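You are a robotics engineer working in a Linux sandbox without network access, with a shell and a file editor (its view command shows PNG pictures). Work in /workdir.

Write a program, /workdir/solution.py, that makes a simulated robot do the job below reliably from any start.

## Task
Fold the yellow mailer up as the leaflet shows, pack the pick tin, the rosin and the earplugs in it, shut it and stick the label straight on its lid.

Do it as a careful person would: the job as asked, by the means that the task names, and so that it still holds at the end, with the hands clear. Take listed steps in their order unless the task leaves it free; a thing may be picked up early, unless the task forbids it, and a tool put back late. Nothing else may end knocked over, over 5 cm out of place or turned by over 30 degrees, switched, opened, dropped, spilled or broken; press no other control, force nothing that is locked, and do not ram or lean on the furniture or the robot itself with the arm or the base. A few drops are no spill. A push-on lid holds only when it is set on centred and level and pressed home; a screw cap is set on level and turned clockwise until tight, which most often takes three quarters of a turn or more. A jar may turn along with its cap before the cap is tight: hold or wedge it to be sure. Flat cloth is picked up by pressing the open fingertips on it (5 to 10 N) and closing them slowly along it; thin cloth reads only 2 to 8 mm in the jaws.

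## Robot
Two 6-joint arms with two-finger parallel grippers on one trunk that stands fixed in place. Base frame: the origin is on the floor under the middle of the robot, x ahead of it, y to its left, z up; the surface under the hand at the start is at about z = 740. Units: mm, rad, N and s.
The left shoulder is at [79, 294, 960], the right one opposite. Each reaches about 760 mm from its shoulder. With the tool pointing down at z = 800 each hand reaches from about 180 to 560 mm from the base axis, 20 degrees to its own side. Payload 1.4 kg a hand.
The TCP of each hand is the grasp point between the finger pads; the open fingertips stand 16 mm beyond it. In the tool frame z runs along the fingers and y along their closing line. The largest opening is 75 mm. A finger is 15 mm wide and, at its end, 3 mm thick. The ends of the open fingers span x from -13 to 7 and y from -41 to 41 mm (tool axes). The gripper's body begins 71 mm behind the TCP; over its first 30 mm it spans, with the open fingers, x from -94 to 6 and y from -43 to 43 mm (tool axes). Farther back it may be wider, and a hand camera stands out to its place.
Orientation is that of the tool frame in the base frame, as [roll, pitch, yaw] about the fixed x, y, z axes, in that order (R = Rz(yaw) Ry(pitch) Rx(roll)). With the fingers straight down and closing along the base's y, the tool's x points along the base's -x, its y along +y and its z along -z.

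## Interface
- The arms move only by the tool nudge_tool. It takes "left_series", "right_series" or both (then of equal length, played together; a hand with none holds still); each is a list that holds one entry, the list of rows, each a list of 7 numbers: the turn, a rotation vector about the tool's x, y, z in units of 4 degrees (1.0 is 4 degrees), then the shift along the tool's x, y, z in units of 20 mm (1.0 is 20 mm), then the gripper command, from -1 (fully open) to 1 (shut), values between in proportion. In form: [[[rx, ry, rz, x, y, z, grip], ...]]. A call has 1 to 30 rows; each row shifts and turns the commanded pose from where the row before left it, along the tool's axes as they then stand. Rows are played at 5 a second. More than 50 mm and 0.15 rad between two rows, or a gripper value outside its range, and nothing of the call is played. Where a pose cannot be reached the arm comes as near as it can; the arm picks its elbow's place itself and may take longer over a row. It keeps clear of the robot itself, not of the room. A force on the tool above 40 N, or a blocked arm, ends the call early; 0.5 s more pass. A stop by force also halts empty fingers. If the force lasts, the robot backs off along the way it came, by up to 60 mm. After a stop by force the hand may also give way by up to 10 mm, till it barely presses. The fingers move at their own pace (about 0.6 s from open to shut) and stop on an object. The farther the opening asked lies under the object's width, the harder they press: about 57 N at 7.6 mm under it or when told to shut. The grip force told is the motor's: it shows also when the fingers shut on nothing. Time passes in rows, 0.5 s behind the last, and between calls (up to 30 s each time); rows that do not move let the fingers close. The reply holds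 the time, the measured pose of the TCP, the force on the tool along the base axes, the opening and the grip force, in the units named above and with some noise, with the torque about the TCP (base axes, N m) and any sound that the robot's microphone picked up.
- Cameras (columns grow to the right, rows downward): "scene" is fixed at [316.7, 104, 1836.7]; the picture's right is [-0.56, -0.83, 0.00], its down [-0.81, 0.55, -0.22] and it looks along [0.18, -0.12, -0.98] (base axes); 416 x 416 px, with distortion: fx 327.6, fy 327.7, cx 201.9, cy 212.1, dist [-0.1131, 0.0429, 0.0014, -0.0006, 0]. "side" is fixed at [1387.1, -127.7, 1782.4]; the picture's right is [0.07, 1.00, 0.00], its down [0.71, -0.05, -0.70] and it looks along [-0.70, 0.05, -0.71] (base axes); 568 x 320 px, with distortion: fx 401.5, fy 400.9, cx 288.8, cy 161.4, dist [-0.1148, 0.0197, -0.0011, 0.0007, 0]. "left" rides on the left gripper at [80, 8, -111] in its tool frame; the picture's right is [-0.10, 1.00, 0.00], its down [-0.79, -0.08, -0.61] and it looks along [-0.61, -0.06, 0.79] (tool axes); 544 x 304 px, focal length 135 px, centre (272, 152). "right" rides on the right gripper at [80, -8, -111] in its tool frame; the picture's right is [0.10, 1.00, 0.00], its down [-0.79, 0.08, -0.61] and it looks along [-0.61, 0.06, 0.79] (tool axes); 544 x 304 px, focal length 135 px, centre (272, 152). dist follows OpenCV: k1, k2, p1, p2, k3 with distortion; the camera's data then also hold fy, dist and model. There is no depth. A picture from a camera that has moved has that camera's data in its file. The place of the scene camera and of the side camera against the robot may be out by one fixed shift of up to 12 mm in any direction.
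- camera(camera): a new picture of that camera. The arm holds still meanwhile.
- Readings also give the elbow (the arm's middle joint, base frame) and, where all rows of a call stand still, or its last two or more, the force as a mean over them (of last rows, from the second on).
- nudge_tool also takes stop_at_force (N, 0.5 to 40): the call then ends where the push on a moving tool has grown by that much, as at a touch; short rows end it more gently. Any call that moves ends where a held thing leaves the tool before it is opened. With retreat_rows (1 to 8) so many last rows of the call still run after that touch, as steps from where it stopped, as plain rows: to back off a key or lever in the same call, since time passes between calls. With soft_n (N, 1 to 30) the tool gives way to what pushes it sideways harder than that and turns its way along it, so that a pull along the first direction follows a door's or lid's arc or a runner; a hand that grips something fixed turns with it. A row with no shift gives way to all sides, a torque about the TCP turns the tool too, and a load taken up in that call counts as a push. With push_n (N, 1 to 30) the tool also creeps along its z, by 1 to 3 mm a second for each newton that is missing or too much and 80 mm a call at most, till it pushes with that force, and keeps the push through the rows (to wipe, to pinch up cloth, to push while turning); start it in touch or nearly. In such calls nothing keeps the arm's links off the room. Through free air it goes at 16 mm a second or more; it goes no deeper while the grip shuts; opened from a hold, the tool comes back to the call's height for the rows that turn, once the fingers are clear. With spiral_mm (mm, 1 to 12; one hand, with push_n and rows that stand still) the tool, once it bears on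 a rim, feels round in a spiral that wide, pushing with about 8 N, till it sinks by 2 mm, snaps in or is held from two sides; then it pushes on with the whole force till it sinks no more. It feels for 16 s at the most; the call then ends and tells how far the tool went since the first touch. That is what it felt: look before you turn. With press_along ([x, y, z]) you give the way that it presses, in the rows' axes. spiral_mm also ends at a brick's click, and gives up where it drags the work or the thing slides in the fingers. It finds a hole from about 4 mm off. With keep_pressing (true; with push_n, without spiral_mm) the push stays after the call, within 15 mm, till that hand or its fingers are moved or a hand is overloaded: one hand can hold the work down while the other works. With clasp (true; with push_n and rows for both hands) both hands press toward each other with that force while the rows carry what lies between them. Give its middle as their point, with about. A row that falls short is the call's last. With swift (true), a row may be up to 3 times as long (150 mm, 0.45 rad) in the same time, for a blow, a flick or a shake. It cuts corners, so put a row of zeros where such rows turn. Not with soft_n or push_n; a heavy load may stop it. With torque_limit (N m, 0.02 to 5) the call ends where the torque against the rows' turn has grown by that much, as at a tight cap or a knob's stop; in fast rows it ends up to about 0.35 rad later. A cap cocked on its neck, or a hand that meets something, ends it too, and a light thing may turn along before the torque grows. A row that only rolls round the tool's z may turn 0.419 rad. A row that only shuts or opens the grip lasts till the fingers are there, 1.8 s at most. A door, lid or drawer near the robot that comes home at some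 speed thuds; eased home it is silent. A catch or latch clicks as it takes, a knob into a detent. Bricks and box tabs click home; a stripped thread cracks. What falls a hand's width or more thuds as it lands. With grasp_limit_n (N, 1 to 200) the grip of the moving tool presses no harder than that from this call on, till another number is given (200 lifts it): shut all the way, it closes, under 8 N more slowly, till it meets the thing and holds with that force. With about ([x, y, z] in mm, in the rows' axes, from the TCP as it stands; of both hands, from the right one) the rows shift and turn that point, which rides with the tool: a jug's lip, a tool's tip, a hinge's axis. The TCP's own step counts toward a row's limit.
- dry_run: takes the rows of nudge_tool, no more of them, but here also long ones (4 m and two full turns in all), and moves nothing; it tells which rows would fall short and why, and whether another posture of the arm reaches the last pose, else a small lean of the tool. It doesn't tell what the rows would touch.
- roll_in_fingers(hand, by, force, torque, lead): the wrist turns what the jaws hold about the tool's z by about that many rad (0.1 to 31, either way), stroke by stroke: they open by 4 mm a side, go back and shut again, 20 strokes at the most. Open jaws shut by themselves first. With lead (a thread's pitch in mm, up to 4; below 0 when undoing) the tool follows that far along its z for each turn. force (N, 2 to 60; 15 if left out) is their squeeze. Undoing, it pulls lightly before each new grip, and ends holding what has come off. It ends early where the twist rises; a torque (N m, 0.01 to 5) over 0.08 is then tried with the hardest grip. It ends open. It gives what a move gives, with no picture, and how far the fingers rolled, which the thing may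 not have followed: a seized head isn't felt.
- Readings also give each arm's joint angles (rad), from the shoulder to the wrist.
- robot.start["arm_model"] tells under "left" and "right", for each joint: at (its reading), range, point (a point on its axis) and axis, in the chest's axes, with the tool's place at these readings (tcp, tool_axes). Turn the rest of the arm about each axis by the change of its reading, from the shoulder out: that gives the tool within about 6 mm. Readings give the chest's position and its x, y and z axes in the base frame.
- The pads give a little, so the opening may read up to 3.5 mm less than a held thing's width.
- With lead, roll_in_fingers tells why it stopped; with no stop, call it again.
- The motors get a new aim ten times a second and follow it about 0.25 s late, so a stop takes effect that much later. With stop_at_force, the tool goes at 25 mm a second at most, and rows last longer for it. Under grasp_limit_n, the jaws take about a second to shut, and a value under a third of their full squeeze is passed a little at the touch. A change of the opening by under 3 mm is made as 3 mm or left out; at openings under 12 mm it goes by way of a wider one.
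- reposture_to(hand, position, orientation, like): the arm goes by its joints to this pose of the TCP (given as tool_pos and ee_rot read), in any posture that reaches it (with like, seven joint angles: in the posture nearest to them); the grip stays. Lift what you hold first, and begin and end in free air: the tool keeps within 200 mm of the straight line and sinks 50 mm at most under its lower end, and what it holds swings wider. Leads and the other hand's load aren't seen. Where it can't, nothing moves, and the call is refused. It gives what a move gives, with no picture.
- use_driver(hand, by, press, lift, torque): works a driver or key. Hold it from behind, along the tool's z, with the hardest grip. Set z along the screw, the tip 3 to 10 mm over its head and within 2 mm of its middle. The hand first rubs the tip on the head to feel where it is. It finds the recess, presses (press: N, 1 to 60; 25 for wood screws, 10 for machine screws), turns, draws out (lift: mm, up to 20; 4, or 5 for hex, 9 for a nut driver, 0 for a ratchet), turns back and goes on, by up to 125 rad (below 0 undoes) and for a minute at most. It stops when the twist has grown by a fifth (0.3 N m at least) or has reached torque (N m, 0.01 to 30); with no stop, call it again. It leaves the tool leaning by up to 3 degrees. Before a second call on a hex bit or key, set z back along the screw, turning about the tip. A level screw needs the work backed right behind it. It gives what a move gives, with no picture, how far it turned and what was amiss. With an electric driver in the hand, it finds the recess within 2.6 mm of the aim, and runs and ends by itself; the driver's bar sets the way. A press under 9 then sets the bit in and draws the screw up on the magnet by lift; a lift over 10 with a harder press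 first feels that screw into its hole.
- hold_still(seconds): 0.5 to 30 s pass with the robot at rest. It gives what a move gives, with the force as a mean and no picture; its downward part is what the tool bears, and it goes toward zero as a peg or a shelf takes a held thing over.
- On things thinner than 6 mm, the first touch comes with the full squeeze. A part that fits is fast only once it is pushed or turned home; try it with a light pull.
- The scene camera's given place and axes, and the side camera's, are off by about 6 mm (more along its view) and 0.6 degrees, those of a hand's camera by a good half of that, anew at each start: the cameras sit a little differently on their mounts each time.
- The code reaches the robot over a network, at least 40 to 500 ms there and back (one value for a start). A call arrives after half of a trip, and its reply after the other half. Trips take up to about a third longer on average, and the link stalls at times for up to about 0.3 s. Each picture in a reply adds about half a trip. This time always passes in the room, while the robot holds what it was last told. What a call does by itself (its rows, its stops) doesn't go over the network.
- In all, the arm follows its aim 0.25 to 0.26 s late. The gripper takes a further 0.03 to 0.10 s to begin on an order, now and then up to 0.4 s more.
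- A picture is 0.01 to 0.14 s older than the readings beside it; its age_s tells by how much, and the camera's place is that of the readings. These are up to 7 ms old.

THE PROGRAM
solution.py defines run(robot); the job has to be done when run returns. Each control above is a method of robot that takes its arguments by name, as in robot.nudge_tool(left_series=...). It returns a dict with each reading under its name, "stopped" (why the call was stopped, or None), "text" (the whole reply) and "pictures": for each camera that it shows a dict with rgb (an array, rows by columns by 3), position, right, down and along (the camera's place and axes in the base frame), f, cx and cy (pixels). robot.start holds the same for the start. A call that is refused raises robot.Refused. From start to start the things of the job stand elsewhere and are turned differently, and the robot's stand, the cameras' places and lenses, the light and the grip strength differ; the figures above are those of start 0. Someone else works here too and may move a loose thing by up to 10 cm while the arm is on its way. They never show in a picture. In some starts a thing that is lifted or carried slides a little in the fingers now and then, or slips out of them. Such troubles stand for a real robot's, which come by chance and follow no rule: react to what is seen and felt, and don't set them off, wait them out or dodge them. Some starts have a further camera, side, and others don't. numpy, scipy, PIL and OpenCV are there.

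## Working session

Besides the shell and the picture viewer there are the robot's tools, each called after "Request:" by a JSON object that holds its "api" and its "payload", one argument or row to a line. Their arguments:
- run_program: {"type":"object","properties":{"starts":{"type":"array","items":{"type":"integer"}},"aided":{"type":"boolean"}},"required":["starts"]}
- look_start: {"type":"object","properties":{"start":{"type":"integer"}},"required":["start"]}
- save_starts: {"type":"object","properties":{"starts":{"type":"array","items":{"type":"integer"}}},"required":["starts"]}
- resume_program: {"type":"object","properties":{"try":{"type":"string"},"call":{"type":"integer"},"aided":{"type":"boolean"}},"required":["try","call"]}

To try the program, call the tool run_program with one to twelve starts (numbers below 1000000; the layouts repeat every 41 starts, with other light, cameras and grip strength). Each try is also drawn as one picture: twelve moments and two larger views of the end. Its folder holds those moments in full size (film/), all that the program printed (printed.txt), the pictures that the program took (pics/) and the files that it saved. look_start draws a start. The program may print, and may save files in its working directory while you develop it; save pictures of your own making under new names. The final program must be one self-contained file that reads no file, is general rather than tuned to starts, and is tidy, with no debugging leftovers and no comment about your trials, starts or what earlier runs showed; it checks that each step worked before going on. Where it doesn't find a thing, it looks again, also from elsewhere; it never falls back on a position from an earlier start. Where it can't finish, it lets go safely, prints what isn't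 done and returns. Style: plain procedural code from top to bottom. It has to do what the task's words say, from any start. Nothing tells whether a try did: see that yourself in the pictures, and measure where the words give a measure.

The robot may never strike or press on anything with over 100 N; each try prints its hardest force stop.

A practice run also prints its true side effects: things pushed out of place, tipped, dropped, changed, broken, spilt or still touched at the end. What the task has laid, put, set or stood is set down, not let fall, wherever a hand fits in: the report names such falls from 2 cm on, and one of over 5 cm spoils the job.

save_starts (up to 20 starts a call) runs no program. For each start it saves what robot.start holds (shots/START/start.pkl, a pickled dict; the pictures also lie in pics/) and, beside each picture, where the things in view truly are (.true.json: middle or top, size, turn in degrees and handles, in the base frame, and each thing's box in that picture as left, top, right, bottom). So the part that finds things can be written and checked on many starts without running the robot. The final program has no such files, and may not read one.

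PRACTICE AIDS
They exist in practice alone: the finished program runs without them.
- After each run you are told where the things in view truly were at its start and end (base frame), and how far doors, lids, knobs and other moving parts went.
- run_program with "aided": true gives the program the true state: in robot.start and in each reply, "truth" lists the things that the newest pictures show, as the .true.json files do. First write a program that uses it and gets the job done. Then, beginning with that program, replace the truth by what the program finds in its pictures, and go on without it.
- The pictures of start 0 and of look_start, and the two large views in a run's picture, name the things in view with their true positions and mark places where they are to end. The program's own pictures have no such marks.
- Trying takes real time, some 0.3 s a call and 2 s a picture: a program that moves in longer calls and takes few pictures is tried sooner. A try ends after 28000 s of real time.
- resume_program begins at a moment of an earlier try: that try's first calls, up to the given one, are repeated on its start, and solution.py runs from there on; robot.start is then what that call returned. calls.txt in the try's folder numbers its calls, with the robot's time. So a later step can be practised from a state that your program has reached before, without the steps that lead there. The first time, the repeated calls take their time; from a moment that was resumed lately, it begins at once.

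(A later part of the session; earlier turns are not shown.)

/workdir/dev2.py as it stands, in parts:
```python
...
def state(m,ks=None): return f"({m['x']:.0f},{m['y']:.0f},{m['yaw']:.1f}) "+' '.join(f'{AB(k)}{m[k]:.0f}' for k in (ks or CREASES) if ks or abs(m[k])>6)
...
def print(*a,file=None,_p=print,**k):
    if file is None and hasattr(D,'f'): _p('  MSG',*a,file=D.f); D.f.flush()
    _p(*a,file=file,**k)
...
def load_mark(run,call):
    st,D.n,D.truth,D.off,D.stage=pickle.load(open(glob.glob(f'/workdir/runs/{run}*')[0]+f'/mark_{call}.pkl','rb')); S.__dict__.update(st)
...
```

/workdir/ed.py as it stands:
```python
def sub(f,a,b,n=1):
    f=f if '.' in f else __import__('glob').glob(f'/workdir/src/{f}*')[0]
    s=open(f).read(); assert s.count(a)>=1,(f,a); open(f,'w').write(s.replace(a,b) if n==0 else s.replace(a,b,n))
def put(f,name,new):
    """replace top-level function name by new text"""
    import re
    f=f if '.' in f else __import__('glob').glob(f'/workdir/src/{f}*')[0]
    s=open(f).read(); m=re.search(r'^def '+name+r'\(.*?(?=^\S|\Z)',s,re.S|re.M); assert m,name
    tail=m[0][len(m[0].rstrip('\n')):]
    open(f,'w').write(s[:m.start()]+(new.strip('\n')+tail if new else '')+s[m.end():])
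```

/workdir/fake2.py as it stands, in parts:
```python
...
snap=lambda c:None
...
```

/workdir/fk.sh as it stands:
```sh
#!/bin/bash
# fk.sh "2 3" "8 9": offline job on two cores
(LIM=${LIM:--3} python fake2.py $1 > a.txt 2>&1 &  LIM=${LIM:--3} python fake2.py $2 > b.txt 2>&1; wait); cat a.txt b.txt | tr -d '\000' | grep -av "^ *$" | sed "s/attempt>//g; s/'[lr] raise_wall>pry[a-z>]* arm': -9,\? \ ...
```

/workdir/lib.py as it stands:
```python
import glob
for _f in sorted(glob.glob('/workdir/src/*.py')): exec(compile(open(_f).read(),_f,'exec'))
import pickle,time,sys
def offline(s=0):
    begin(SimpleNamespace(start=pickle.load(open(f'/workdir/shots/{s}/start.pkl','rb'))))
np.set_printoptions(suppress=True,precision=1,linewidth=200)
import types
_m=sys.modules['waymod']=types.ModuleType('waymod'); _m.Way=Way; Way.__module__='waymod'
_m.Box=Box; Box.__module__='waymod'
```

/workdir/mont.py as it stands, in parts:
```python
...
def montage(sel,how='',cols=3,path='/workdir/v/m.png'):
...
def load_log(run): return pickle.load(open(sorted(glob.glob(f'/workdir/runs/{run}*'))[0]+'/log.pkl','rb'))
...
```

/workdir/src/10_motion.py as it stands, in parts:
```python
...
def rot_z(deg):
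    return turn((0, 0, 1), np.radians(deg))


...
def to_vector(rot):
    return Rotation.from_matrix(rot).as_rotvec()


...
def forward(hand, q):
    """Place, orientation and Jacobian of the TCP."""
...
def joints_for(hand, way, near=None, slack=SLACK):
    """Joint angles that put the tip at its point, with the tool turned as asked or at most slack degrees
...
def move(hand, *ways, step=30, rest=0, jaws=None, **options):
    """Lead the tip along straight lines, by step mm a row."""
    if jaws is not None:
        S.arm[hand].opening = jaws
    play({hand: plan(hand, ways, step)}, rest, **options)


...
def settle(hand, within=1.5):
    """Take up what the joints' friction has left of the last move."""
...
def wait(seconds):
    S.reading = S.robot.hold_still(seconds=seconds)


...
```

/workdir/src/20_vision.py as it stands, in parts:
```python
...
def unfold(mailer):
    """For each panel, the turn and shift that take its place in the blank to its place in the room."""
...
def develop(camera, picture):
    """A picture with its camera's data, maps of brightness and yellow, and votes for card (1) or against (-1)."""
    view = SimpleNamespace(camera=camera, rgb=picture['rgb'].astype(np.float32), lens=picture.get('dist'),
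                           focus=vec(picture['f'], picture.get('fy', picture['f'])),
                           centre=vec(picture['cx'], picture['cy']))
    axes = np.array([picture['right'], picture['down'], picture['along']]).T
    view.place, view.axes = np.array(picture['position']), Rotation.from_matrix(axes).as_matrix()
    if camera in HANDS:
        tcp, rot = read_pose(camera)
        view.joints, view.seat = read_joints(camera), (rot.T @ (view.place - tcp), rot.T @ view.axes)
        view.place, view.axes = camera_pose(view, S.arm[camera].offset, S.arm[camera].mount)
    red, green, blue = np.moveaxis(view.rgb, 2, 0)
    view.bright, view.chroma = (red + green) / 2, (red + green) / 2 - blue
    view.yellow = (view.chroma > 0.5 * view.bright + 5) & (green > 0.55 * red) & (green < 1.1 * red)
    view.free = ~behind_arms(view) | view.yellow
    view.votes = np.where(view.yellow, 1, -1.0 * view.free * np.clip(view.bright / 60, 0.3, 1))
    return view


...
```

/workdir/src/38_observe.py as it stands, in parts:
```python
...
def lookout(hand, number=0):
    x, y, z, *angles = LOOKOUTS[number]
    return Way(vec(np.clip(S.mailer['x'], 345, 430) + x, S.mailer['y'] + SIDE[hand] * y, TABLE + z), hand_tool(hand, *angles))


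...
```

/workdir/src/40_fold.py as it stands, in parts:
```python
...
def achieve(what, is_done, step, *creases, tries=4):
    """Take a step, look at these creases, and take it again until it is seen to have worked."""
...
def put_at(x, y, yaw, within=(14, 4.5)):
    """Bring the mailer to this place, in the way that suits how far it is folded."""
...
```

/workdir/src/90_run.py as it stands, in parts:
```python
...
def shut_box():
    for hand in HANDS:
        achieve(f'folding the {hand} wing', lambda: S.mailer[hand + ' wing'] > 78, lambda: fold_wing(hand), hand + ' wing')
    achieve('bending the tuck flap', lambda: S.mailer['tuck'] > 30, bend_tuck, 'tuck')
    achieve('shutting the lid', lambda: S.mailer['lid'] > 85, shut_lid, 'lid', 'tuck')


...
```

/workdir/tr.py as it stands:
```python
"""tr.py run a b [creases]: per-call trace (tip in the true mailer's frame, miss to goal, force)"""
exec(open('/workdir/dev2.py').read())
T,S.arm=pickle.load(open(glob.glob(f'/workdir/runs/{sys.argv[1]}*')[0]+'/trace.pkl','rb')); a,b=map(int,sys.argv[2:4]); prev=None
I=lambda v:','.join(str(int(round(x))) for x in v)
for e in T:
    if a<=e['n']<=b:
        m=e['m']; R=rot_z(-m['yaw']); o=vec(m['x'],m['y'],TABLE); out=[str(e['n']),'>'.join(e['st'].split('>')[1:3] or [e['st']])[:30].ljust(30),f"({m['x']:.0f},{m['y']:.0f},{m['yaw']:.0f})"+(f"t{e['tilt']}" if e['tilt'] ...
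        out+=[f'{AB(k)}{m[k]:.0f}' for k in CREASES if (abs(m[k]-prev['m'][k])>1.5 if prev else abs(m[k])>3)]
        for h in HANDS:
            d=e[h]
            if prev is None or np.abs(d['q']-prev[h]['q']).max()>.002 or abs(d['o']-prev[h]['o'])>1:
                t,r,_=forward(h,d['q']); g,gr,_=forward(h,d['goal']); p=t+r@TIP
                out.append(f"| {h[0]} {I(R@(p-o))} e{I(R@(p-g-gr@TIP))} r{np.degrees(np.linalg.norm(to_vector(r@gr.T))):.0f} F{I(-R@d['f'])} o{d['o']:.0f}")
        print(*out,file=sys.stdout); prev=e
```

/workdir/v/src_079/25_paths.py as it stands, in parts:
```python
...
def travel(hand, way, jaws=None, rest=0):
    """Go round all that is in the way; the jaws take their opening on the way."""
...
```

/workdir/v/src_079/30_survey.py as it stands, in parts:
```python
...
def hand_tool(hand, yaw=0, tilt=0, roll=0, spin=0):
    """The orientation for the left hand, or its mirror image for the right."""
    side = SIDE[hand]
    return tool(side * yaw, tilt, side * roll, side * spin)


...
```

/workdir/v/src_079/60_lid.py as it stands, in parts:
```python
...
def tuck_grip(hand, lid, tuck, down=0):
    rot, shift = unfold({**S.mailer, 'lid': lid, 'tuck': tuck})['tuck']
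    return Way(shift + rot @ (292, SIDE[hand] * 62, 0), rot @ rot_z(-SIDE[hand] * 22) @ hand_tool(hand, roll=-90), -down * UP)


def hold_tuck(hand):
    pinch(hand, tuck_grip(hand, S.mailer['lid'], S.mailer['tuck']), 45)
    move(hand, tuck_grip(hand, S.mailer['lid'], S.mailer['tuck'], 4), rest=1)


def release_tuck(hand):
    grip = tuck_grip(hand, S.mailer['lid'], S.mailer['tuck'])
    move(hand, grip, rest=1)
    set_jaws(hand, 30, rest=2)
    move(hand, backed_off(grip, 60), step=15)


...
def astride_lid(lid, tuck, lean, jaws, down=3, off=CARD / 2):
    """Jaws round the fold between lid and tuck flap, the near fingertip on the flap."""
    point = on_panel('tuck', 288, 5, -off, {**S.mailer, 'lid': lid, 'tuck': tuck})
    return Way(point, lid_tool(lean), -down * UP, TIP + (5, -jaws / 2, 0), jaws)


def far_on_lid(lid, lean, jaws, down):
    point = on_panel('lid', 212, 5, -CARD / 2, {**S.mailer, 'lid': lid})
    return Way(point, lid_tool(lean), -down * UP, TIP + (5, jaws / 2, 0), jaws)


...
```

```bash
cd /workdir; python - <<'E'
from ed import *
sub('20',"""    red, green, blue = np.moveaxis(view.rgb, 2, 0)
    view.bright, view.chroma = (red + green) / 2, (red + green) / 2 - blue
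    view.yellow = (view.chroma > 0.5 * view.bright + 5) & (green > 0.55 * red) & (green < 1.1 * red)
""","""    red, green, blue = np.moveaxis(view.rgb, 2, 0)
    view.bright, view.chroma = (red + green) / 2, (red + green) / 2 - blue
    view.yellow = (view.chroma > 0.5 * view.bright + 5) & (green > 0.55 * red) & (green < 1.1 * red)
    red, green, blue = np.moveaxis(cv2.blur(view.rgb, (3, 3)), 2, 0)
    view.yellow |= (blue < green * (0.25 + view.bright / 700) - 1) & (green > np.maximum(7, 0.33 * red)) & (green < 1.1 * red)
""")
E
nproc; (python tk.py 081_start0 081_start1_ 081_start10 081_start12 081_start14 081_start18 > a.txt 2>&1 &  python tk.py 081_start2 081_start3 081_start5 081_start7 > b.txt 2>&1; wait); cat a.txt b.txt
```

```text
2
081_start0 0.9s 99:0.89 | 115:0.82 | 131:0.85 | 157:0.78 | 175:0.81 LBE-6 | 191:0.86 | 216:0.77 | 232:0.86 | 245:0.83 | 260:0.79 | 275:0.83 | 290:0.76 | 305:0.84 | 318:0.79 | 331:0.85 | 358:0.84 | 378:0.83 | 416:0.85 LBE-6 | 442:0.87 | 464:0.84 RI+7 | 491:0.81 | 520:0.86 | 546:0.85 | 575:0.86 | 603:0.87 | 623:0.84 | 644:0.86 | 663:0.88 | 678:0.85 | 693:0.88 | 708:0.89 | 723:0.90
081_start10 1.1s 118:0.76 x+3 | 135:0.68 | 149:0.75 | 174:0.71 x+3 | 181:0.74 | 205:0.70 LBE-6 | 223:0.69 RBE+10 | 239:0.66 RBE-9 | 265:0.63 x+4 | 283:0.72 y+4 | 299:0.76 | 314:0.68 | 329:0.76 y+6 | 344:0.74 | 359:0.76 y+6 | 372:0.77 | 399:0.66 | 404:0.83 | 409:0.70 LI-6 | 429:0.63 x+3 | 434:0.79 | 439:0.66 | 488:0.71 LFE-5 LI-5 | 524:0.73 y+3 | 550:0.78 y+5 | 571:0.77 y+5 RO-6 RI+10 | 598:0.71 y+5 RI-19 | 627:0.70 x+4 y+5 | 658:0.71 y+6 | 687:0.74 y+5 | 708:0.74 y+4 | 729:0.75 y+3 | 748:0.69 y+5 | 753:0.82 y+5 tuck+6 | 758:0.56 y+6 | 773:0.32 x+32 y+13 yaw-22 lid+8 tuck+40 | 778:0.79 | 797:0.54 y+7 lid+6 tuck+53 | 802:0.79 tuck+9 | 815:0.65 x+4 y+5 lid-11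 | 826:0.78 x+3 y+6 tuck-11
081_start12 0.7s 105:0.83 | 118:0.79 | 144:0.73 | 160:0.73 | 176:0.72 | 202:0.73 RFE-5 | 214:0.76 | 224:0.81 | 234:0.82 | 244:0.78 | 254:0.80
081_start14 0.6s 118:0.90 | 135:0.88 | 151:0.87 | 167:0.87 | 191:0.83 | 207:0.78 | 223:0.79 | 248:0.74 | 264:0.85 y+3 | 277:0.86 | 290:0.86 | 305:0.85 | 320:0.85 y+4 | 335:0.85 | 351:0.84 | 366:0.84 | 382:0.85 | 397:0.85 | 413:0.84 | 428:0.85
081_start18 0.8s 75:0.91 | 91:0.84 | 107:0.90 | 120:0.77 | 144:0.87 | 161:0.76 LBE-6 | 176:0.87 | 202:0.76 | 217:0.83 | 233:0.85 | 248:0.82 | 263:0.82 | 279:0.84 | 294:0.85 | 309:0.81 | 324:0.81 | 337:0.86 | 350:0.88 | 374:0.87 | 395:0.84 | 438:0.86 front-7 LBE-6 LI-9 | 464:0.85 | 486:0.86 RI+6 | 514:0.87 RBE-6 | 528:0.89 | 567:0.89 | 595:0.90 | 624:0.89 | 645:0.89 | 665:0.89 | 684:0.91 | 699:0.80 | 716:0.80 lid-31
081_start2 0.9s 101:0.90 | 114:0.90 | 130:0.83 | 154:0.81 | 172:0.80 | 187:0.87 | 211:0.82 | 227:0.86 | 240:0.84 | 255:0.81 | 270:0.81 | 285:0.87 | 300:0.78 | 315:0.84 | 328:0.84 | 341:0.89 | 368:0.89 | 388:0.84 | 425:0.85 | 452:0.87 | 473:0.87 RI+6 | 499:0.88 | 527:0.87 | 555:0.89 | 582:0.88 | 603:0.88 | 624:0.87 | 643:0.89 | 648:0.92 x+3 | 653:0.79 | 668:0.82 | 683:0.81 lid-8 | 698:0.81 lid-8 | 713:0.76 lid-9
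081_start26 0.8s 105:0.85 | 123:0.84 | 136:0.80 | 150:0.78 | 176:0.77 | 194:0.72 | 210:0.72 | 235:0.73 x+4 | 252:0.86 | 268:0.72 | 273:0.90 | 287:0.80 | 302:0.70 | 317:0.84 | 330:0.84 | 345:0.78 | 359:0.81 | 374:0.70 front+6 | 389:0.73 | 402:0.59 x+3 | 407:0.84 | 434:0.72 | 455:0.70 | 507:0.71 front-5 | 537:0.70 LBE-5 | 549:0.81 | 576:0.82 y+3 | 598:0.80 RI+6 | 652:0.81 RI+5 | 666:0.79 | 695:0.74 | 709:0.88 | 738:0.89 | 766:0.82 | 799:0.86 | 818:0.88 | 839:0.85 | 858:0.84 | 873:0.91 front+5 lid-14 | 888:0.87 lid+16 | 903:0.84 lid-10 | 918:0.93
081_start3 0.8s 116:0.92 | 133:0.91 | 149:0.89 | 165:0.83 | 190:0.79 | 197:0.77 | 213:0.85 | 231:0.72 | 247:0.81 | 273:0.79 | 282:0.81 front+5 | 298:0.69 | 312:0.81 | 327:0.65 x+4 | 332:0.86 | 347:0.80 | 362:0.64 | 377:0.79 | 390:0.73 | 416:0.60 | 421:0.88 | 442:0.66 | 491:0.76 LBE-6 LI-38 | 524:0.73 front-6 | 550:0.74 | 572:0.73 | 600:0.83 | 625:0.83 | 658:0.80 | 686:0.76 | 715:0.82 | 736:0.81 | 757:0.81 | 775:0.80 | 792:0.74 lid-31 tuck+6 | 808:0.60 lid+9 | 813:0.47 yaw+2 lid+28 | 827:0.76 | 841:0.77 | 886:0.66 lid-18
081_start5 0.4s 103:0.86 | 119:0.82 | 135:0.79 | 151:0.83 | 176:0.78 | 183:0.83 | 199:0.77 | 215:0.80 | 231:0.76 | 257:0.79 | 264:0.80 | 290:0.79 | 297:0.77 | 321:0.79 | 328:0.77 | 354:0.79 | 361:0.86
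081_start7 0.8s 99:0.87 | 116:0.76 | 130:0.78 x+3 | 145:0.78 | 169:0.72 | 187:0.63 | 200:0.62 | 226:0.69 | 243:0.74 y+4 | 256:0.75 | 271:0.77 | 286:0.81 y+4 | 301:0.77 front-5 | 316:0.66 | 331:0.79 y+4 | 344:0.67 | 370:0.61 | 391:0.65 | 436:0.71 x+4 front-10 LBE-7 | 462:0.78 x+3 y+4 | 484:0.78 x+3 y+3 RI+8 | 510:0.74 x+3 | 524:0.76 y+4 | 553:0.77 y+4 | 580:0.74 y+4 | 608:0.76 y+3 | 629:0.76 y+4 | 650:0.76 y+3 | 669:0.73 | 684:0.75 y+4 | 699:0.82 y+5 lid-7 | 714:0.84 x+3 y+4 lid-7 | 729:0.83 y+5 lid-5
```

```bash
cd /workdir; python tr.py 081_start0 644 690 | cut -c1-220; python - <<'E'
exec(open('/workdir/mont.py').read().split("if sys.argv[0]")[0])
L=load_log('081_start0')
print([(e['n'],e['cam']) for e in L if 640<e['n']<700])
montage([e for e in L if 660<e['n']<682][:9])
E
```

```text
647 bend_tuck:34>hold_tuck:11      (392,-6,2) front89 back90 LFE90 LBE90 LW96 LO90 LR86 LI93 RFE90 RBE90 RW91 RO90 RR84 RI96 | l 67,108,259 e2,0,6 r2 F4,2,0 o45 | r -7,-216,163 e0,-1,3 r0 F-1,0,0 o75
648 bend_tuck:34>hold_tuck:11      (392,-6,2) | l 65,96,252 e1,-1,4 r1 F-2,-1,0 o45
649 bend_tuck:34>hold_tuck:11      (392,-6,2) | l 65,95,251 e1,-2,2 r1 F0,0,1 o45
650 bend_tuck:34>hold_tuck:11      (392,-6,2) | l 66,96,254 e2,-1,6 r1 F2,0,1 o45
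651 bend_tuck:34>hold_tuck:11      (392,-6,2) | l 63,97,248 e-2,0,-1 r1 F0,1,-1 o45
652 bend_tuck:34>hold_tuck:11      (392,-6,2) | l 65,61,241 e1,-1,7 r2 F0,0,-1 o45
653 bend_tuck:34>hold_tuck:11      (393,-6,2) | l 64,61,241 e1,-1,6 r1 F0,-1,-2 o2
654 bend_tuck:34>hold_tuck:12      (393,-6,2) | l 65,61,239 e2,-1,5 r1 F0,-1,-6 o2
655 bend_tuck:36                   (396,-7,2)t8z9 lid2 tuck89 | l 27,62,192 e-2,-1,-3 r1 F0,-1,-5 o2
656 bend_tuck:38                   (396,-7,2)t8z9 | l 26,61,192 e-3,-2,-3 r1 F0,-1,-5 o2
657 bend_tuck:39                   (407,-7,2) tuck46 | l 15,63,223 e-1,-1,3 r1 F0,1,0 o2
658 bend_tuck:41>release_tuck:17   (407,-6,2) | l 15,63,224 e0,0,4 r1 F1,1,1 o2
659 bend_tuck:41>release_tuck:18   (407,-6,2) | l 16,63,226 e0,0,6 r1 F0,0,2 o30
660 bend_tuck:41>release_tuck:19   (407,-6,2) | l 1,116,245 e2,-2,10 r2 F-1,2,1 o30
661 attempt:79><lambda             (407,-6,2) | l -3,212,165 e3,-3,5 r2 F2,0,1 o75
662 attempt:79><lambda             (407,-6,2) | l -3,213,165 e3,-2,5 r2 F1,-1,0 o75 | r -27,-216,160 e-3,-2,0 r0 F-2,0,0 o75
666 shut_lid:62>travel:123         (407,-6,2) | l 81,1,251 e1,0,11 r2 F6,-2,1 o70
667 shut_lid:63                    (407,-6,2) | l 66,1,233 e1,-1,11 r2 F-3,1,0 o70
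668 shut_lid:64                    (406,-6,2) lid20 tuck53 | l 54,-4,187 e10,-6,18 r3 F1,-1,-6 o70 | r -27,-215,160 e-4,-1,0 r0 F-1,0,0 o75
669 shut_lid:65                    (407,-7,2) | l 37,-5,187 e11,-7,18 r4 F-3,2,-4 o36 | r -28,-214,159 e-4,-1,-1 r0 F-1,0,0 o75
670 shut_lid:66                    (407,-7,2) lid86 tuck50 | l -33,2,96 e-3,0,1 r1 F0,0,-4 o36
672 shut_lid:68                    (407,-7,2) lid75 tuck53 | l -58,6,88 e-5,4,-2 r2 F1,-1,-1 o74 | r -28,-214,160 e-4,-1,0 r0 F-1,0,0 o75
674 shut_lid:71                    (407,-7,2) lid87 tuck44 | l -59,4,70 e-3,2,0 r1 F-1,0,-11 o74
675 shut_lid:73                    (407,-7,2) lid57 tuck52 | l -11,-1,150 e4,-4,11 r2 F1,0,1 o74 | r -28,-214,160 e-4,-1,0 r0 F-1,0,0 o75
676 attempt:79><lambda             (407,-7,2) | l 14,211,167 e6,-4,7 r2 F0,0,2 o74 | r -29,-215,160 e-5,-2,0 r0 F-2,-1,0 o75
677 attempt:79><lambda             (407,-7,2) | r -9,-215,160 e0,-1,0 r0 F2,0,0 o75
681 shut_lid:62>travel:123         (407,-7,2) lid52 | l -51,-1,156 e0,-3,6 r2 F0,0,-1 o70 | r -9,-216,159 e0,-2,-1 r0 F2,0,0 o75
682 shut_lid:63                    (407,-7,2) lid54 | l -43,-2,134 e0,-4,6 r2 F1,0,-1 o70
683 shut_lid:64                    (407,-7,2) lid52 | l 41,6,165 e0,4,-3 r1 F3,-1,1 o70
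684 shut_lid:65                    (407,-7,2) | l 22,7,163 e-2,6,-6 r1 F-3,1,0 o36
685 shut_lid:66                    (407,-7,2) lid86 tuck50 | l -32,3,96 e0,1,1 r1 F-1,0,-3 o36 | r -8,-215,160 e0,-2,0 r0 F2,0,0 o75
687 shut_lid:68                    (407,-7,2) lid76 | l -58,4,88 e-3,2,-2 r2 F1,-1,-1 o74
689 shut_lid:71                    (407,-7,2) lid87 tuck44 | l -58,1,69 e0,-1,-1 r0 F1,0,-11 o75
690 shut_lid:73                    (407,-7,2) lid56 tuck50 | l -15,-4,150 e2,-6,11 r2 F1,1,1 o74
[(644, 'left'), (645, 'right'), (646, 'scene'), (663, 'left'), (664, 'right'), (665, 'scene'), (671, 'right'), (673, 'right'), (678, 'left'), (679, 'right'), (680, 'scene'), (686, 'right'), (688, 'right'), (693, 'left'), (694, 'right'), (695, 'scene')]
```

View /workdir/v/m.png

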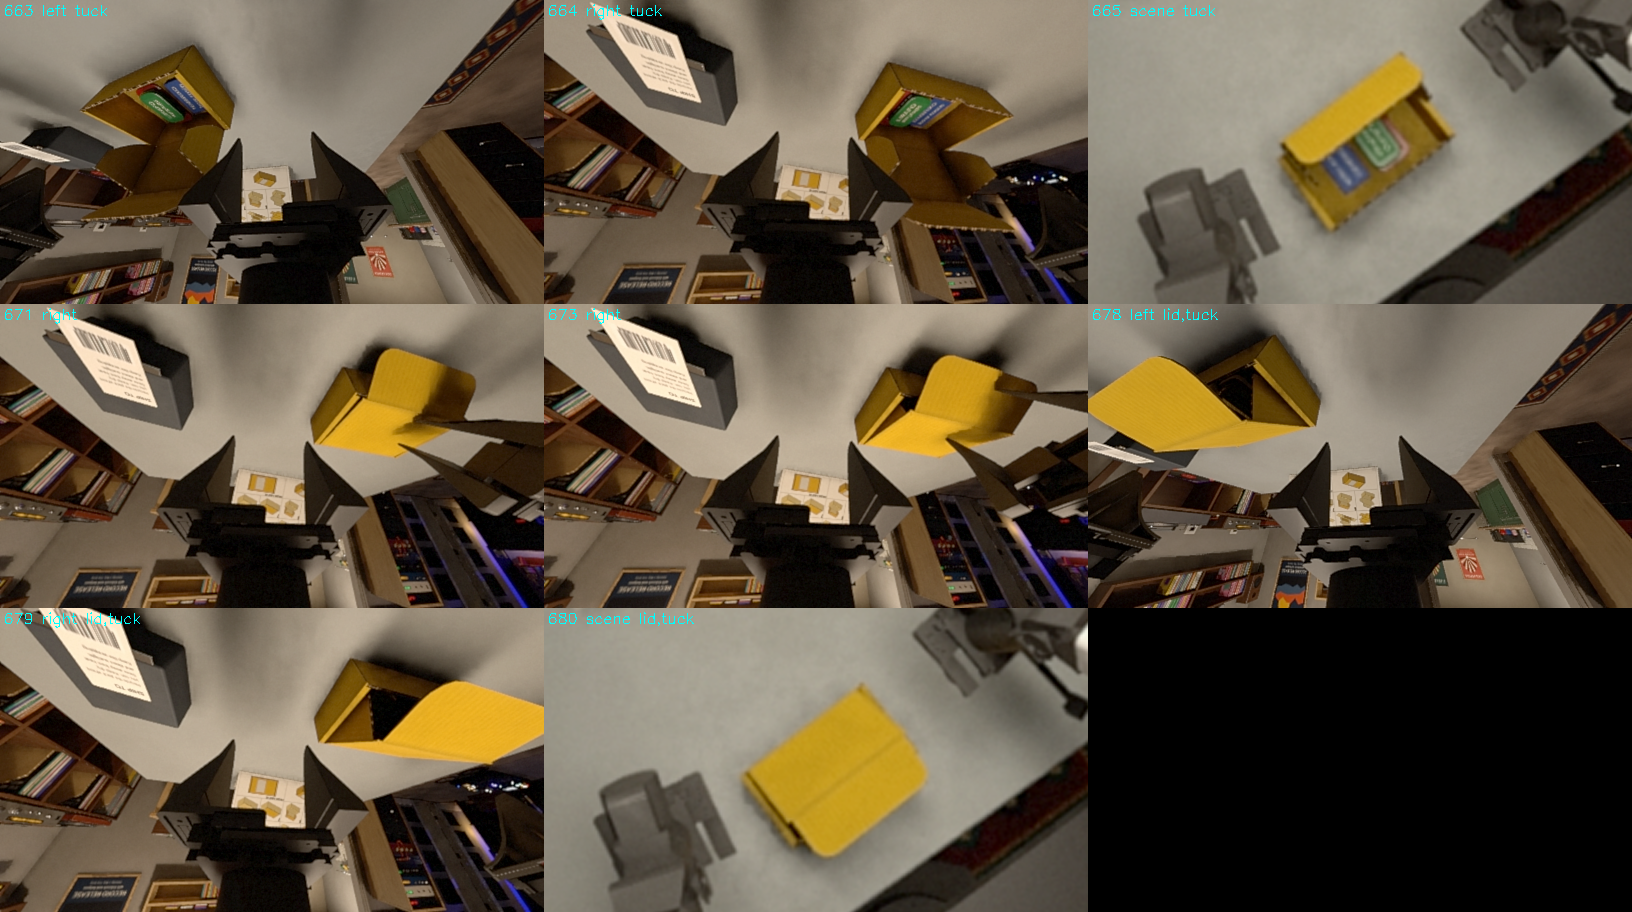

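```bash
cd /workdir; cat fake2.py; python - <<'E'
from ed import *
put('60','bend_tuck','')
put('60','shut_lid','''
def fold_tuck(lid):
    """The right hand bends the tuck flap down; the left one takes it over and folds it against the lid."""
    hold_tuck('right')
    move('right', *[tuck_grip('right', *angles, 4) for angles in np.linspace((S.mailer['lid'], S.mailer['tuck']), (lid, 96), 16)],
         step=10, rest=2)
    S.mailer.update(lid=lid, tuck=96)
    travel('left', astride_lid(lid, 96, 0, 70, 0, off=35), 70, rest=1)
    settle('left')
    snap('left')
    move('left', astride_lid(lid, 96, 0, 70, 0, off=8), astride_lid(lid, 96, 0, 70, 2), step=6, rest=1)
    move('left', astride_lid(lid, 96, 0, 50, 4), rest=2)
    release_tuck('right')
    move('left', *[astride_lid(lid, tuck, 0, jaws) for tuck, jaws in np.linspace((96, 50), (120, 36), 6)], step=10, rest=2)
    S.mailer['tuck'] = 120


def shut_lid():
    """Swing the lid with its folded flap into the box, let the flap spring out and press the lid down."""
    upright = 90 - S.mailer['back']
    start = int(np.clip(S.mailer['lid'] - upright, 16, 28))
    put_at(385, 10, 0, within=(22, 7))
    fold_tuck(upright + start)
    travel('right', lookout('right'), OPEN)
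    snap('right')
    move('left', *[astride_lid(upright + angle, 120, 0.6 * (angle - start), 36) for angle in np.linspace(start, 66, 14)], step=10, rest=2)
    snap('right')
    move('left', *[far_on_lid(upright + angle, lean, jaws, 3) for angle, lean, jaws in np.linspace((66, 30, 36), (74, 18, 74), 5)],
         step=10, rest=2)
    snap('right')
    move('left', *[far_on_lid(upright + angle, 15, 74, 3) for angle in range(78, 91, 4)], far_on_lid(upright + 90, 15, 74, 12),
         step=10, rest=2)
    wait(8)
    move('left', far_on_lid(upright + 90, 15, 74, 0), far_on_lid(upright + 30, 15, 74, 0), step=15)
    S.mailer.update({'back': 89, 'front': 89, 'lid': 91, 'tuck': 90, 'left wing': 91, 'right wing': 91})
''')
sub('90',"""    achieve('bending the tuck flap', lambda: S.mailer['tuck'] > 30, bend_tuck, 'tuck')
    achieve('shutting the lid', lambda: S.mailer['lid'] > 85, shut_lid, 'lid', 'tuck')""","""    achieve('shutting the lid', lambda: S.mailer['lid'] > 85, shut_lid, 'lid', 'tuck')""")
E
./fk.sh "0 2" "7 18"
```

```text
"""python fake2.py N..: whole job on a perfect-tracking stand-in; reports reach failures and tight gaps"""
import os,sys
_d=f'/tmp/fk{os.getpid()}'; os.makedirs(_d,exist_ok=True); os.chdir(_d)
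exec(open('/workdir/dev2.py').read())
TH=pickle.load(open('/workdir/v/things.pkl','rb'))
class Fake:
    Refused=Exception
    def __init__(s,n): s.start=pickle.load(open(f'/workdir/shots/{n}/start.pkl','rb'))
    def __getattr__(s,k):
        def f(**a):
            r=dict(S.reading); r.update(stopped=None,text='click' if 'latch' in stack() else '',truth=[]); r['time']+=.7+a.get('seconds',0)+.2*max([len(v[0]) for x,v in a.items() if 'series' in x]+[0])
            for h in HANDS:
                q=S.arm[h].goal-S.arm[h].offset; j=np.zeros(7); j[JOINTS]=q; t,R,_=forward(h,q)
                r.update({h+'_joint angles':j,h+'_tool_pos':t,h+'_ee_rot':Rotation.from_matrix(R).as_euler('xyz'),h+'_contact_force':-np.array(S.arm[h].force),h+'_opening':max(2.1 if 'pack' not in stack() else ITEMS[[k for k in PACKED if k not in DONE][0]][1],S.arm[h].opening)}); r.pop(h+'_mean force',None)
            return r
        return f
snap=lambda c:None
def survey():
    t=TH[N]['yellow mailer']; S.mailer=flat_mailer(*t['centre'][:2],wrap(t['yaw']+90))
    for h in HANDS: swing(h,home(h))
def track(v,m,k): return S.mailer
def agreement(v,m): return 1
def find_thing(v,name,near,within):
    if name=='label': t=TH[N][name]; return Box(vec(*t['centre']),wrap(t['yaw']+90),LABEL),True
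    if name in S.things: POS[name]=S.things[name]
    t=TH[N].get(name) or dict(centre=(230,250,748),yaw=-90); return POS.setdefault(name,Box(vec(*t['centre']),t['yaw'],ITEMS[name])),True
_pack=pack
def pack(name): _pack(name); DONE.append(name)
def lies_in_box(name): return name in DONE
_push=push_item
def push_item(name,x,y): _push(name,x,y); POS[name]=S.things[name]; G['pushes']=G.get('pushes',0)+1
_aim=aim_for
def aim_for(h,q,force,tip):
    c,r=balls_at(h,q); o,ro=balls_at(OTHER[h],S.arm[OTHER[h]].goal); st=stack(); key='>'.join(x.split(':')[0] for x in st.split('>')[:3])
    g={'arm':(cdist(c[0],o[0])-ro-r[:,None]).min()}
    for k,b in S.things.items():
        if not(k in ITEMS and('push_item' in st or 'pick_up' in st)) and not(k in('label','feeder') and 'peel' in st): g[k]=(box_distance(c[0],b)-r).min()
    g['forearm-card']=(card_distance(c[0,:17],S.mailer)-r[:17]).min()
    if q[2]<0.75: G[h[0]+' '+key+' STRETCH']=min(q[2]*100,G.get(h[0]+' '+key+' STRETCH',99))
    for k,v in g.items():
        if v<LIM and 'together' not in st: G[h[0]+' '+key+' '+k]=min(v,G.get(h[0]+' '+key+' '+k,99))
    return _aim(h,q,force,tip)
_jf=joints_for
def joints_for(h,way,near=None,slack=SLACK):
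    q=_jf(h,way,near,slack)
    if q is not None and sys._getframe(1).f_code.co_name=='plan':
        e=np.degrees(np.linalg.norm(to_vector(forward(h,q)[1].T@way.rot))); key='>'.join(x.split(':')[0] for x in stack().split('>')[:3])+' SLACK'
        if e>4: G[key]=max(e,G.get(key,0))
    return q
mark=lambda n:None; LIM=float(os.environ.get('LIM',4))
for N in map(int,sys.argv[1:]):
    S.__dict__.clear(); G={}; POS={}; DONE=[]; D.stage=0; D.n=0; D.t0=time.time(); full()(Fake(N)); o=[l for l in open('out.txt').read().split('\n') if l and not l.startswith('   V') and 'click' not in l]
    print(N,np.round(S.work),'\n  '.join(l[:200] for l in o),'\n    ',{k:round(v) for k,v in G.items()},file=sys.stdout)
shutting the lid: the right hand cannot reach [381. -62. 910.]
0 [385.   0.]   MSG shutting the lid: the right hand cannot reach [381. -62. 910.]
    MSG shutting the lid: the right hand cannot reach [381. -62. 910.]
  FAILED GiveUp(shutting the lid) shut_box:43>achieve:78>achieve:93
  end call 401 t 1022  
     {pushes: 3, shut_lid>fold_tuck SLACK: 13}
shutting the lid: the right hand cannot reach [379. -52. 910.]
2 [385.  30.]   MSG shutting the lid: the right hand cannot reach [379. -52. 910.]
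    MSG shutting the lid: the right hand cannot reach [379. -52. 910.]
  FAILED GiveUp(shutting the lid) shut_box:43>achieve:78>achieve:93
  end call 409 t 1044  
     {pushes: 3, l make_room>push_item>hold STRETCH: 67, l make_room>push_item STRETCH: 63, raise_wall>pinch SLACK: 4, shut_lid>fold_tuck SLACK: 13}
shutting the lid: the right hand cannot reach [381. -62. 910.]
7 [385.   0.]   MSG shutting the lid: the right hand cannot reach [381. -62. 910.]
    MSG shutting the lid: the right hand cannot reach [381. -62. 910.]
  FAILED GiveUp(shutting the lid) shut_box:43>achieve:78>achieve:93
  end call 403 t 1041  
     {pushes: 3, raise_wall>put_at SLACK: 7, shut_lid>fold_tuck SLACK: 13}
shutting the lid: the right hand cannot reach [381. -62. 910.]
18 [385.   0.]   MSG shutting the lid: the right hand cannot reach [381. -62. 910.]
    MSG shutting the lid: the right hand cannot reach [381. -62. 910.]
  FAILED GiveUp(shutting the lid) shut_box:43>achieve:78>achieve:93
  end call 380 t 990  
     {pushes: 1, raise_wall>put_at SLACK: 7, shut_lid>fold_tuck SLACK: 13}
```

```bash
cd /workdir; cat > t.py <<'E'
exec(open('/workdir/dev2.py').read())
load_mark('081_start0',646); print(state(S.mailer)); print(np.round(S.arm['right'].limits,2).T)
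def grip(hand,lid,tuck,skew,pitch=0):
    rot, shift = unfold({**S.mailer, 'lid': lid, 'tuck': tuck})['tuck']
    return Way(shift + rot @ (292, SIDE[hand] * 62, 0), rot @ rot_z(-SIDE[hand] * skew) @ hand_tool(hand, roll=-90))
for x,y,yaw in ((385,10,0),(405,0,0),(365,0,0),(385,30,10),(385,0,-10)):
  S.mailer.update(x=x,y=y,yaw=yaw,back=90)
  for skew in (22,10,0,-10):
    o=[]; q=None
    for lid,tuck in ((0,0),(8,48),(12,72),(16,96),(28,96),(55,50)):
        w=grip('right',lid,tuck,skew); q=joints_for('right',w,q if lid<50 else None,slack=40)
        o.append('-' if q is None else f"{np.degrees(np.linalg.norm(to_vector(forward('right',q)[1].T@w.rot))):.0f}{np.round(q[2:],1).tolist()}")
    print(x,y,yaw,skew,*o)
E
python t.py
```

```text
(392,-6,2.3) front89 back90 LFE90 LBE90 LW96 LO90 LR86 LI93 RFE90 RBE90 RW91 RO90 RR84 RI96
[[-2.6 -1.5  0.  -1.5  0.  -2.1]
 [ 3.   2.1  3.   1.5  3.1  2.1]]
385 10 0 22 0[1.7, 0.5, 0.5, -1.0] 0[2.6, -0.8, 0.7, -1.3] 2[2.8, -1.5, 0.8, -1.5] 18[2.8, -1.5, 0.7, -2.0] 31[2.9, -1.5, 0.7, -2.0] 23[3.0, -1.5, 0.8, -2.0]
385 10 0 10 0[1.9, 0.0, 0.3, -0.7] 0[2.6, -1.0, 0.4, -1.2] 1[2.7, -1.5, 0.5, -1.5] 13[2.7, -1.5, 0.4, -2.0] 27[2.8, -1.5, 0.4, -2.0] 18[2.9, -1.5, 0.5, -2.0]
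385 10 0 0 0[2.1, -1.0, 0.2, 0.0] 0[2.5, -1.4, 0.2, -1.0] 1[2.6, -1.5, 0.2, -1.5] 9[2.6, -1.5, 0.2, -2.0] 25[2.6, -1.5, 0.1, -2.0] 15[2.2, 1.0, 0.0, 2.1]
385 10 0 -10 6[2.2, -1.5, 0.2, 0.3] 5[2.4, -1.5, 0.1, -0.8] 1[2.5, -1.5, 0.0, -1.5] 7[2.5, -1.5, 0.0, -2.0] 6[2.0, 0.8, 0.1, 2.1] 5[2.2, 1.0, 0.0, 2.1]
405 0 0 22 0[1.6, 0.6, 0.4, -1.0] 0[2.6, -0.7, 0.7, -1.3] 1[2.8, -1.5, 0.7, -1.5] 17[2.8, -1.5, 0.6, -2.0] 30[2.8, -1.5, 0.6, -2.0] 22[3.0, -1.5, 0.7, -2.0]
405 0 0 10 0[1.8, 0.2, 0.2, -0.8] 0[2.5, -0.9, 0.4, -1.2] 1[2.7, -1.5, 0.4, -1.5] 11[2.6, -1.5, 0.4, -2.0] 26[2.7, -1.5, 0.3, -2.0] 17[2.9, -1.5, 0.4, -2.0]
405 0 0 0 0[2.0, -1.0, 0.1, 0.0] 0[2.5, -1.3, 0.2, -1.0] 0[2.6, -1.5, 0.2, -1.5] 7[2.5, -1.5, 0.2, -2.0] 23[2.5, -1.5, 0.1, -2.0] 12[2.1, 1.0, 0.0, 2.1]
405 0 0 -10 6[2.1, -1.5, 0.2, 0.4] 5[2.4, -1.5, 0.0, -0.8] 2[2.5, -1.5, 0.0, -1.4] 6[2.4, -1.5, 0.0, -2.0] 22[2.5, -1.5, 0.0, -2.0] 3[2.1, 1.0, 0.0, 2.1]
365 0 0 22 0[1.8, 0.5, 0.4, -1.0] 0[2.7, -0.7, 0.7, -1.3] 3[2.9, -1.5, 0.8, -1.6] 19[2.9, -1.5, 0.7, -2.0] 33[3.0, -1.5, 0.8, -2.0] 26[3.0, -1.5, 0.6, -2.0]
365 0 0 10 0[2.0, 0.1, 0.3, -0.7] 0[2.7, -1.0, 0.4, -1.2] 2[2.8, -1.5, 0.5, -1.6] 15[2.8, -1.5, 0.4, -2.0] 30[2.9, -1.5, 0.4, -2.0] 20[3.0, -1.5, 0.5, -2.0]
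365 0 0 0 0[2.2, -1.1, 0.2, 0.0] 0[2.6, -1.4, 0.2, -1.0] 1[2.7, -1.5, 0.2, -1.6] 11[2.7, -1.5, 0.2, -2.0] 28[2.7, -1.5, 0.1, -2.0] 14[2.3, 0.9, 0.0, 2.1]
365 0 0 -10 7[2.3, -1.5, 0.2, 0.3] 5[2.5, -1.5, 0.0, -0.9] 1[2.6, -1.5, 0.0, -1.5] 3[2.0, 1.1, 0.0, 2.1] 5[2.2, 0.8, 0.1, 2.1] 5[2.3, 0.9, 0.0, 2.1]
385 30 10 22 0[1.3, 0.9, 0.4, -1.2] 0[2.5, -0.6, 0.5, -1.4] 0[2.7, -1.5, 0.6, -1.5] 14[2.7, -1.5, 0.5, -2.0] 28[2.7, -1.5, 0.4, -2.0] 19[2.9, -1.5, 0.5, -2.0]
385 30 10 10 0[1.5, 0.6, 0.2, -1.1] 0[2.4, -0.7, 0.3, -1.3] 0[2.6, -1.5, 0.3, -1.5] 8[2.5, -1.5, 0.2, -2.0] 23[2.5, -1.5, 0.1, -2.0] 15[2.8, -1.5, 0.2, -2.0]
385 30 10 0 0[1.9, -0.9, 0.1, -0.0] 0[2.3, -1.3, 0.1, -1.0] 0[2.4, -1.5, 0.1, -1.5] 4[2.4, -1.5, 0.1, -2.0] 5[1.9, 0.9, 0.0, 2.1] 6[2.1, 1.0, 0.0, 2.1]
385 30 10 -10 8[1.9, -1.5, 0.1, 0.5] 8[2.3, -1.5, 0.0, -0.8] 7[2.4, -1.5, 0.0, -1.4] 8[2.4, -1.5, 0.0, -2.0] 21[2.5, -1.5, 0.0, -2.0] 0[1.9, 1.4, 0.1, 1.8]
385 0 -10 22 0[2.0, 0.2, 0.5, -0.7] 0[2.8, -0.8, 1.0, -1.2] 4[2.9, -1.5, 1.1, -1.5] 20[2.9, -1.5, 1.0, -2.0] 32[3.0, -1.5, 1.2, -2.0] 28[3.0, -1.5, 1.8, -1.7]
385 0 -10 10 0[2.2, -0.3, 0.4, -0.4] 0[2.8, -1.1, 0.7, -1.1] 4[2.9, -1.5, 0.7, -1.6] 15[2.9, -1.5, 0.7, -2.0] 28[2.9, -1.5, 0.8, -2.0] 21[3.0, -1.5, 0.8, -2.0]
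385 0 -10 0 0[2.3, -1.1, 0.3, 0.0] 0[2.7, -1.4, 0.4, -1.0] 3[2.8, -1.5, 0.5, -1.6] 12[2.8, -1.5, 0.4, -2.0] 27[2.9, -1.5, 0.5, -2.0] 17[3.0, -1.5, 0.6, -2.0]
385 0 -10 -10 5[2.4, -1.5, 0.3, 0.3] 5[2.6, -1.5, 0.2, -0.9] 2[2.7, -1.5, 0.2, -1.5] 10[2.7, -1.5, 0.2, -2.0] 26[2.7, -1.5, 0.2, -2.0] 15[2.9, -1.5, 0.4, -2.0]
```

```bash
cd /workdir; cat > t.py <<'E'
exec(open('/workdir/dev2.py').read())
load_mark('081_start0',646)
def grip(hand,lid,tuck,skew,pitch=0):
    rot, shift = unfold({**S.mailer, 'lid': lid, 'tuck': tuck})['tuck']
    return Way(shift + rot @ (298, SIDE[hand] * 62, 0), rot @ rot_z(-SIDE[hand] * skew) @ hand_tool(hand, roll=-90, spin=180))
for x,y,yaw in ((385,10,0),(405,0,0),(365,0,0),(385,30,10),(385,0,-10)):
  S.mailer.update(x=x,y=y,yaw=yaw,back=90)
  for skew in (35,22,10):
    o=[]; q=None
    for lid,tuck in ((0,0),(4,24),(8,48),(12,72),(16,96),(28,96),(55,50)):
        w=grip('right',lid,tuck,skew); q=joints_for('right',w,q if lid<50 else None,slack=40)
        o.append('-' if q is None else f"{np.degrees(np.linalg.norm(to_vector(forward('right',q)[1].T@w.rot))):.0f}{np.round(q[2:],1).tolist()}".replace(' ',''))
    print(x,y,yaw,skew,*o)
E
python t.py
```

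```text
385 10 0 35 0[1.7,0.7,0.6,1.9] 0[2.2,0.1,0.7,1.9] 0[2.6,-0.7,0.8,1.8] 1[2.7,-1.5,0.9,1.6] 17[2.7,-1.5,0.8,1.2] 25[2.7,-1.5,0.7,0.9] 32[2.9,-1.5,1.0,1.5]
385 10 0 22 0[1.8,0.4,0.4,2.0] 0[2.2,-0.2,0.5,1.9] 0[2.5,-0.8,0.6,1.8] 0[2.6,-1.5,0.6,1.6] 10[2.6,-1.5,0.5,1.1] 16[2.6,-1.5,0.5,0.9] 18[2.8,-1.5,0.6,1.2]
385 10 0 10 3[1.9,0.2,0.2,2.1] 1[2.2,-0.5,0.3,2.1] 0[2.4,-1.0,0.3,1.9] 0[2.4,-1.4,0.4,1.6] 4[2.4,-1.5,0.3,1.2] 7[2.5,-1.5,0.3,0.9] 8[2.7,-1.5,0.4,1.1]
405 0 0 35 0[1.6,0.8,0.6,1.8] 0[2.1,0.1,0.7,1.8] 0[2.5,-0.6,0.8,1.7] 0[2.7,-1.5,0.9,1.6] 16[2.6,-1.5,0.7,1.2] 24[2.6,-1.5,0.6,0.9] 22[2.8,-1.5,0.8,1.2]
405 0 0 22 0[1.7,0.6,0.4,1.9] 0[2.1,-0.1,0.5,1.9] 0[2.4,-0.8,0.5,1.8] 0[2.5,-1.4,0.6,1.6] 9[2.5,-1.5,0.5,1.2] 15[2.5,-1.5,0.5,0.9] 14[2.7,-1.5,0.5,1.1]
405 0 0 10 2[1.8,0.2,0.2,2.1] 0[2.1,-0.4,0.3,2.0] 0[2.3,-0.9,0.3,1.8] 0[2.4,-1.4,0.3,1.6] 3[2.4,-1.5,0.3,1.2] 6[2.4,-1.5,0.3,0.9] 7[2.6,-1.5,0.3,1.1]
365 0 0 35 0[1.8,0.7,0.6,1.9] 0[2.3,0.1,0.7,1.9] 0[2.6,-0.7,0.8,1.8] 2[2.8,-1.5,0.9,1.6] 18[2.8,-1.5,0.8,1.1] 26[2.8,-1.5,0.7,0.9] 47[3.0,-1.5,0.9,1.8]
365 0 0 22 0[1.9,0.5,0.4,1.9] 0[2.3,-0.2,0.5,1.9] 0[2.6,-0.8,0.5,1.8] 1[2.7,-1.5,0.6,1.6] 11[2.7,-1.5,0.5,1.1] 16[2.7,-1.5,0.5,0.9] 33[2.9,-1.5,0.6,1.5]
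365 0 0 10 2[2.0,0.2,0.2,2.1] 0[2.3,-0.6,0.3,2.1] 0[2.5,-1.0,0.3,1.9] 0[2.5,-1.5,0.3,1.6] 5[2.5,-1.5,0.3,1.1] 8[2.6,-1.5,0.3,0.9] 14[2.7,-1.5,0.4,1.2]
385 30 10 35 0[1.3,1.0,0.6,1.7] 0[1.9,0.3,0.7,1.7] 0[2.4,-0.5,0.7,1.7] 0[2.6,-1.4,0.7,1.6] 14[2.5,-1.5,0.6,1.2] 22[2.5,-1.5,0.5,1.0] 18[2.7,-1.5,0.6,1.2]
385 30 10 22 0[1.4,0.9,0.4,1.7] 0[1.9,0.2,0.4,1.7] 0[2.2,-0.6,0.4,1.7] 0[2.4,-1.3,0.5,1.6] 8[2.4,-1.5,0.4,1.2] 13[2.4,-1.5,0.4,1.0] 11[2.6,-1.5,0.4,1.1]
385 30 10 10 0[1.6,0.6,0.2,1.8] 0[1.9,-0.1,0.2,1.8] 0[2.1,-0.7,0.2,1.7] 0[2.2,-1.3,0.2,1.6] 3[2.2,-1.5,0.2,1.3] 5[2.3,-1.5,0.2,1.0] 5[2.5,-1.5,0.2,1.2]
385 0 -10 35 2[1.9,0.5,0.7,2.1] 0[2.4,-0.1,0.9,2.1] 0[2.7,-0.8,1.1,1.9] 3[2.9,-1.5,1.2,1.6] 20[2.9,-1.5,1.0,1.1] 28[2.9,-1.5,1.0,0.9] 43[3.0,-1.5,1.3,1.8]
385 0 -10 22 5[2.0,0.3,0.5,2.1] 1[2.4,-0.4,0.6,2.1] 0[2.7,-1.0,0.8,1.9] 2[2.8,-1.5,0.8,1.6] 13[2.7,-1.5,0.7,1.1] 18[2.8,-1.5,0.7,0.9] 35[2.9,-1.5,0.9,1.6]
385 0 -10 10 10[2.0,0.2,0.3,2.1] 5[2.4,-0.5,0.4,2.1] 0[2.6,-1.2,0.5,2.0] 1[2.6,-1.5,0.5,1.6] 6[2.6,-1.5,0.5,1.1] 10[2.7,-1.5,0.5,0.9] 21[2.8,-1.5,0.6,1.3]
```

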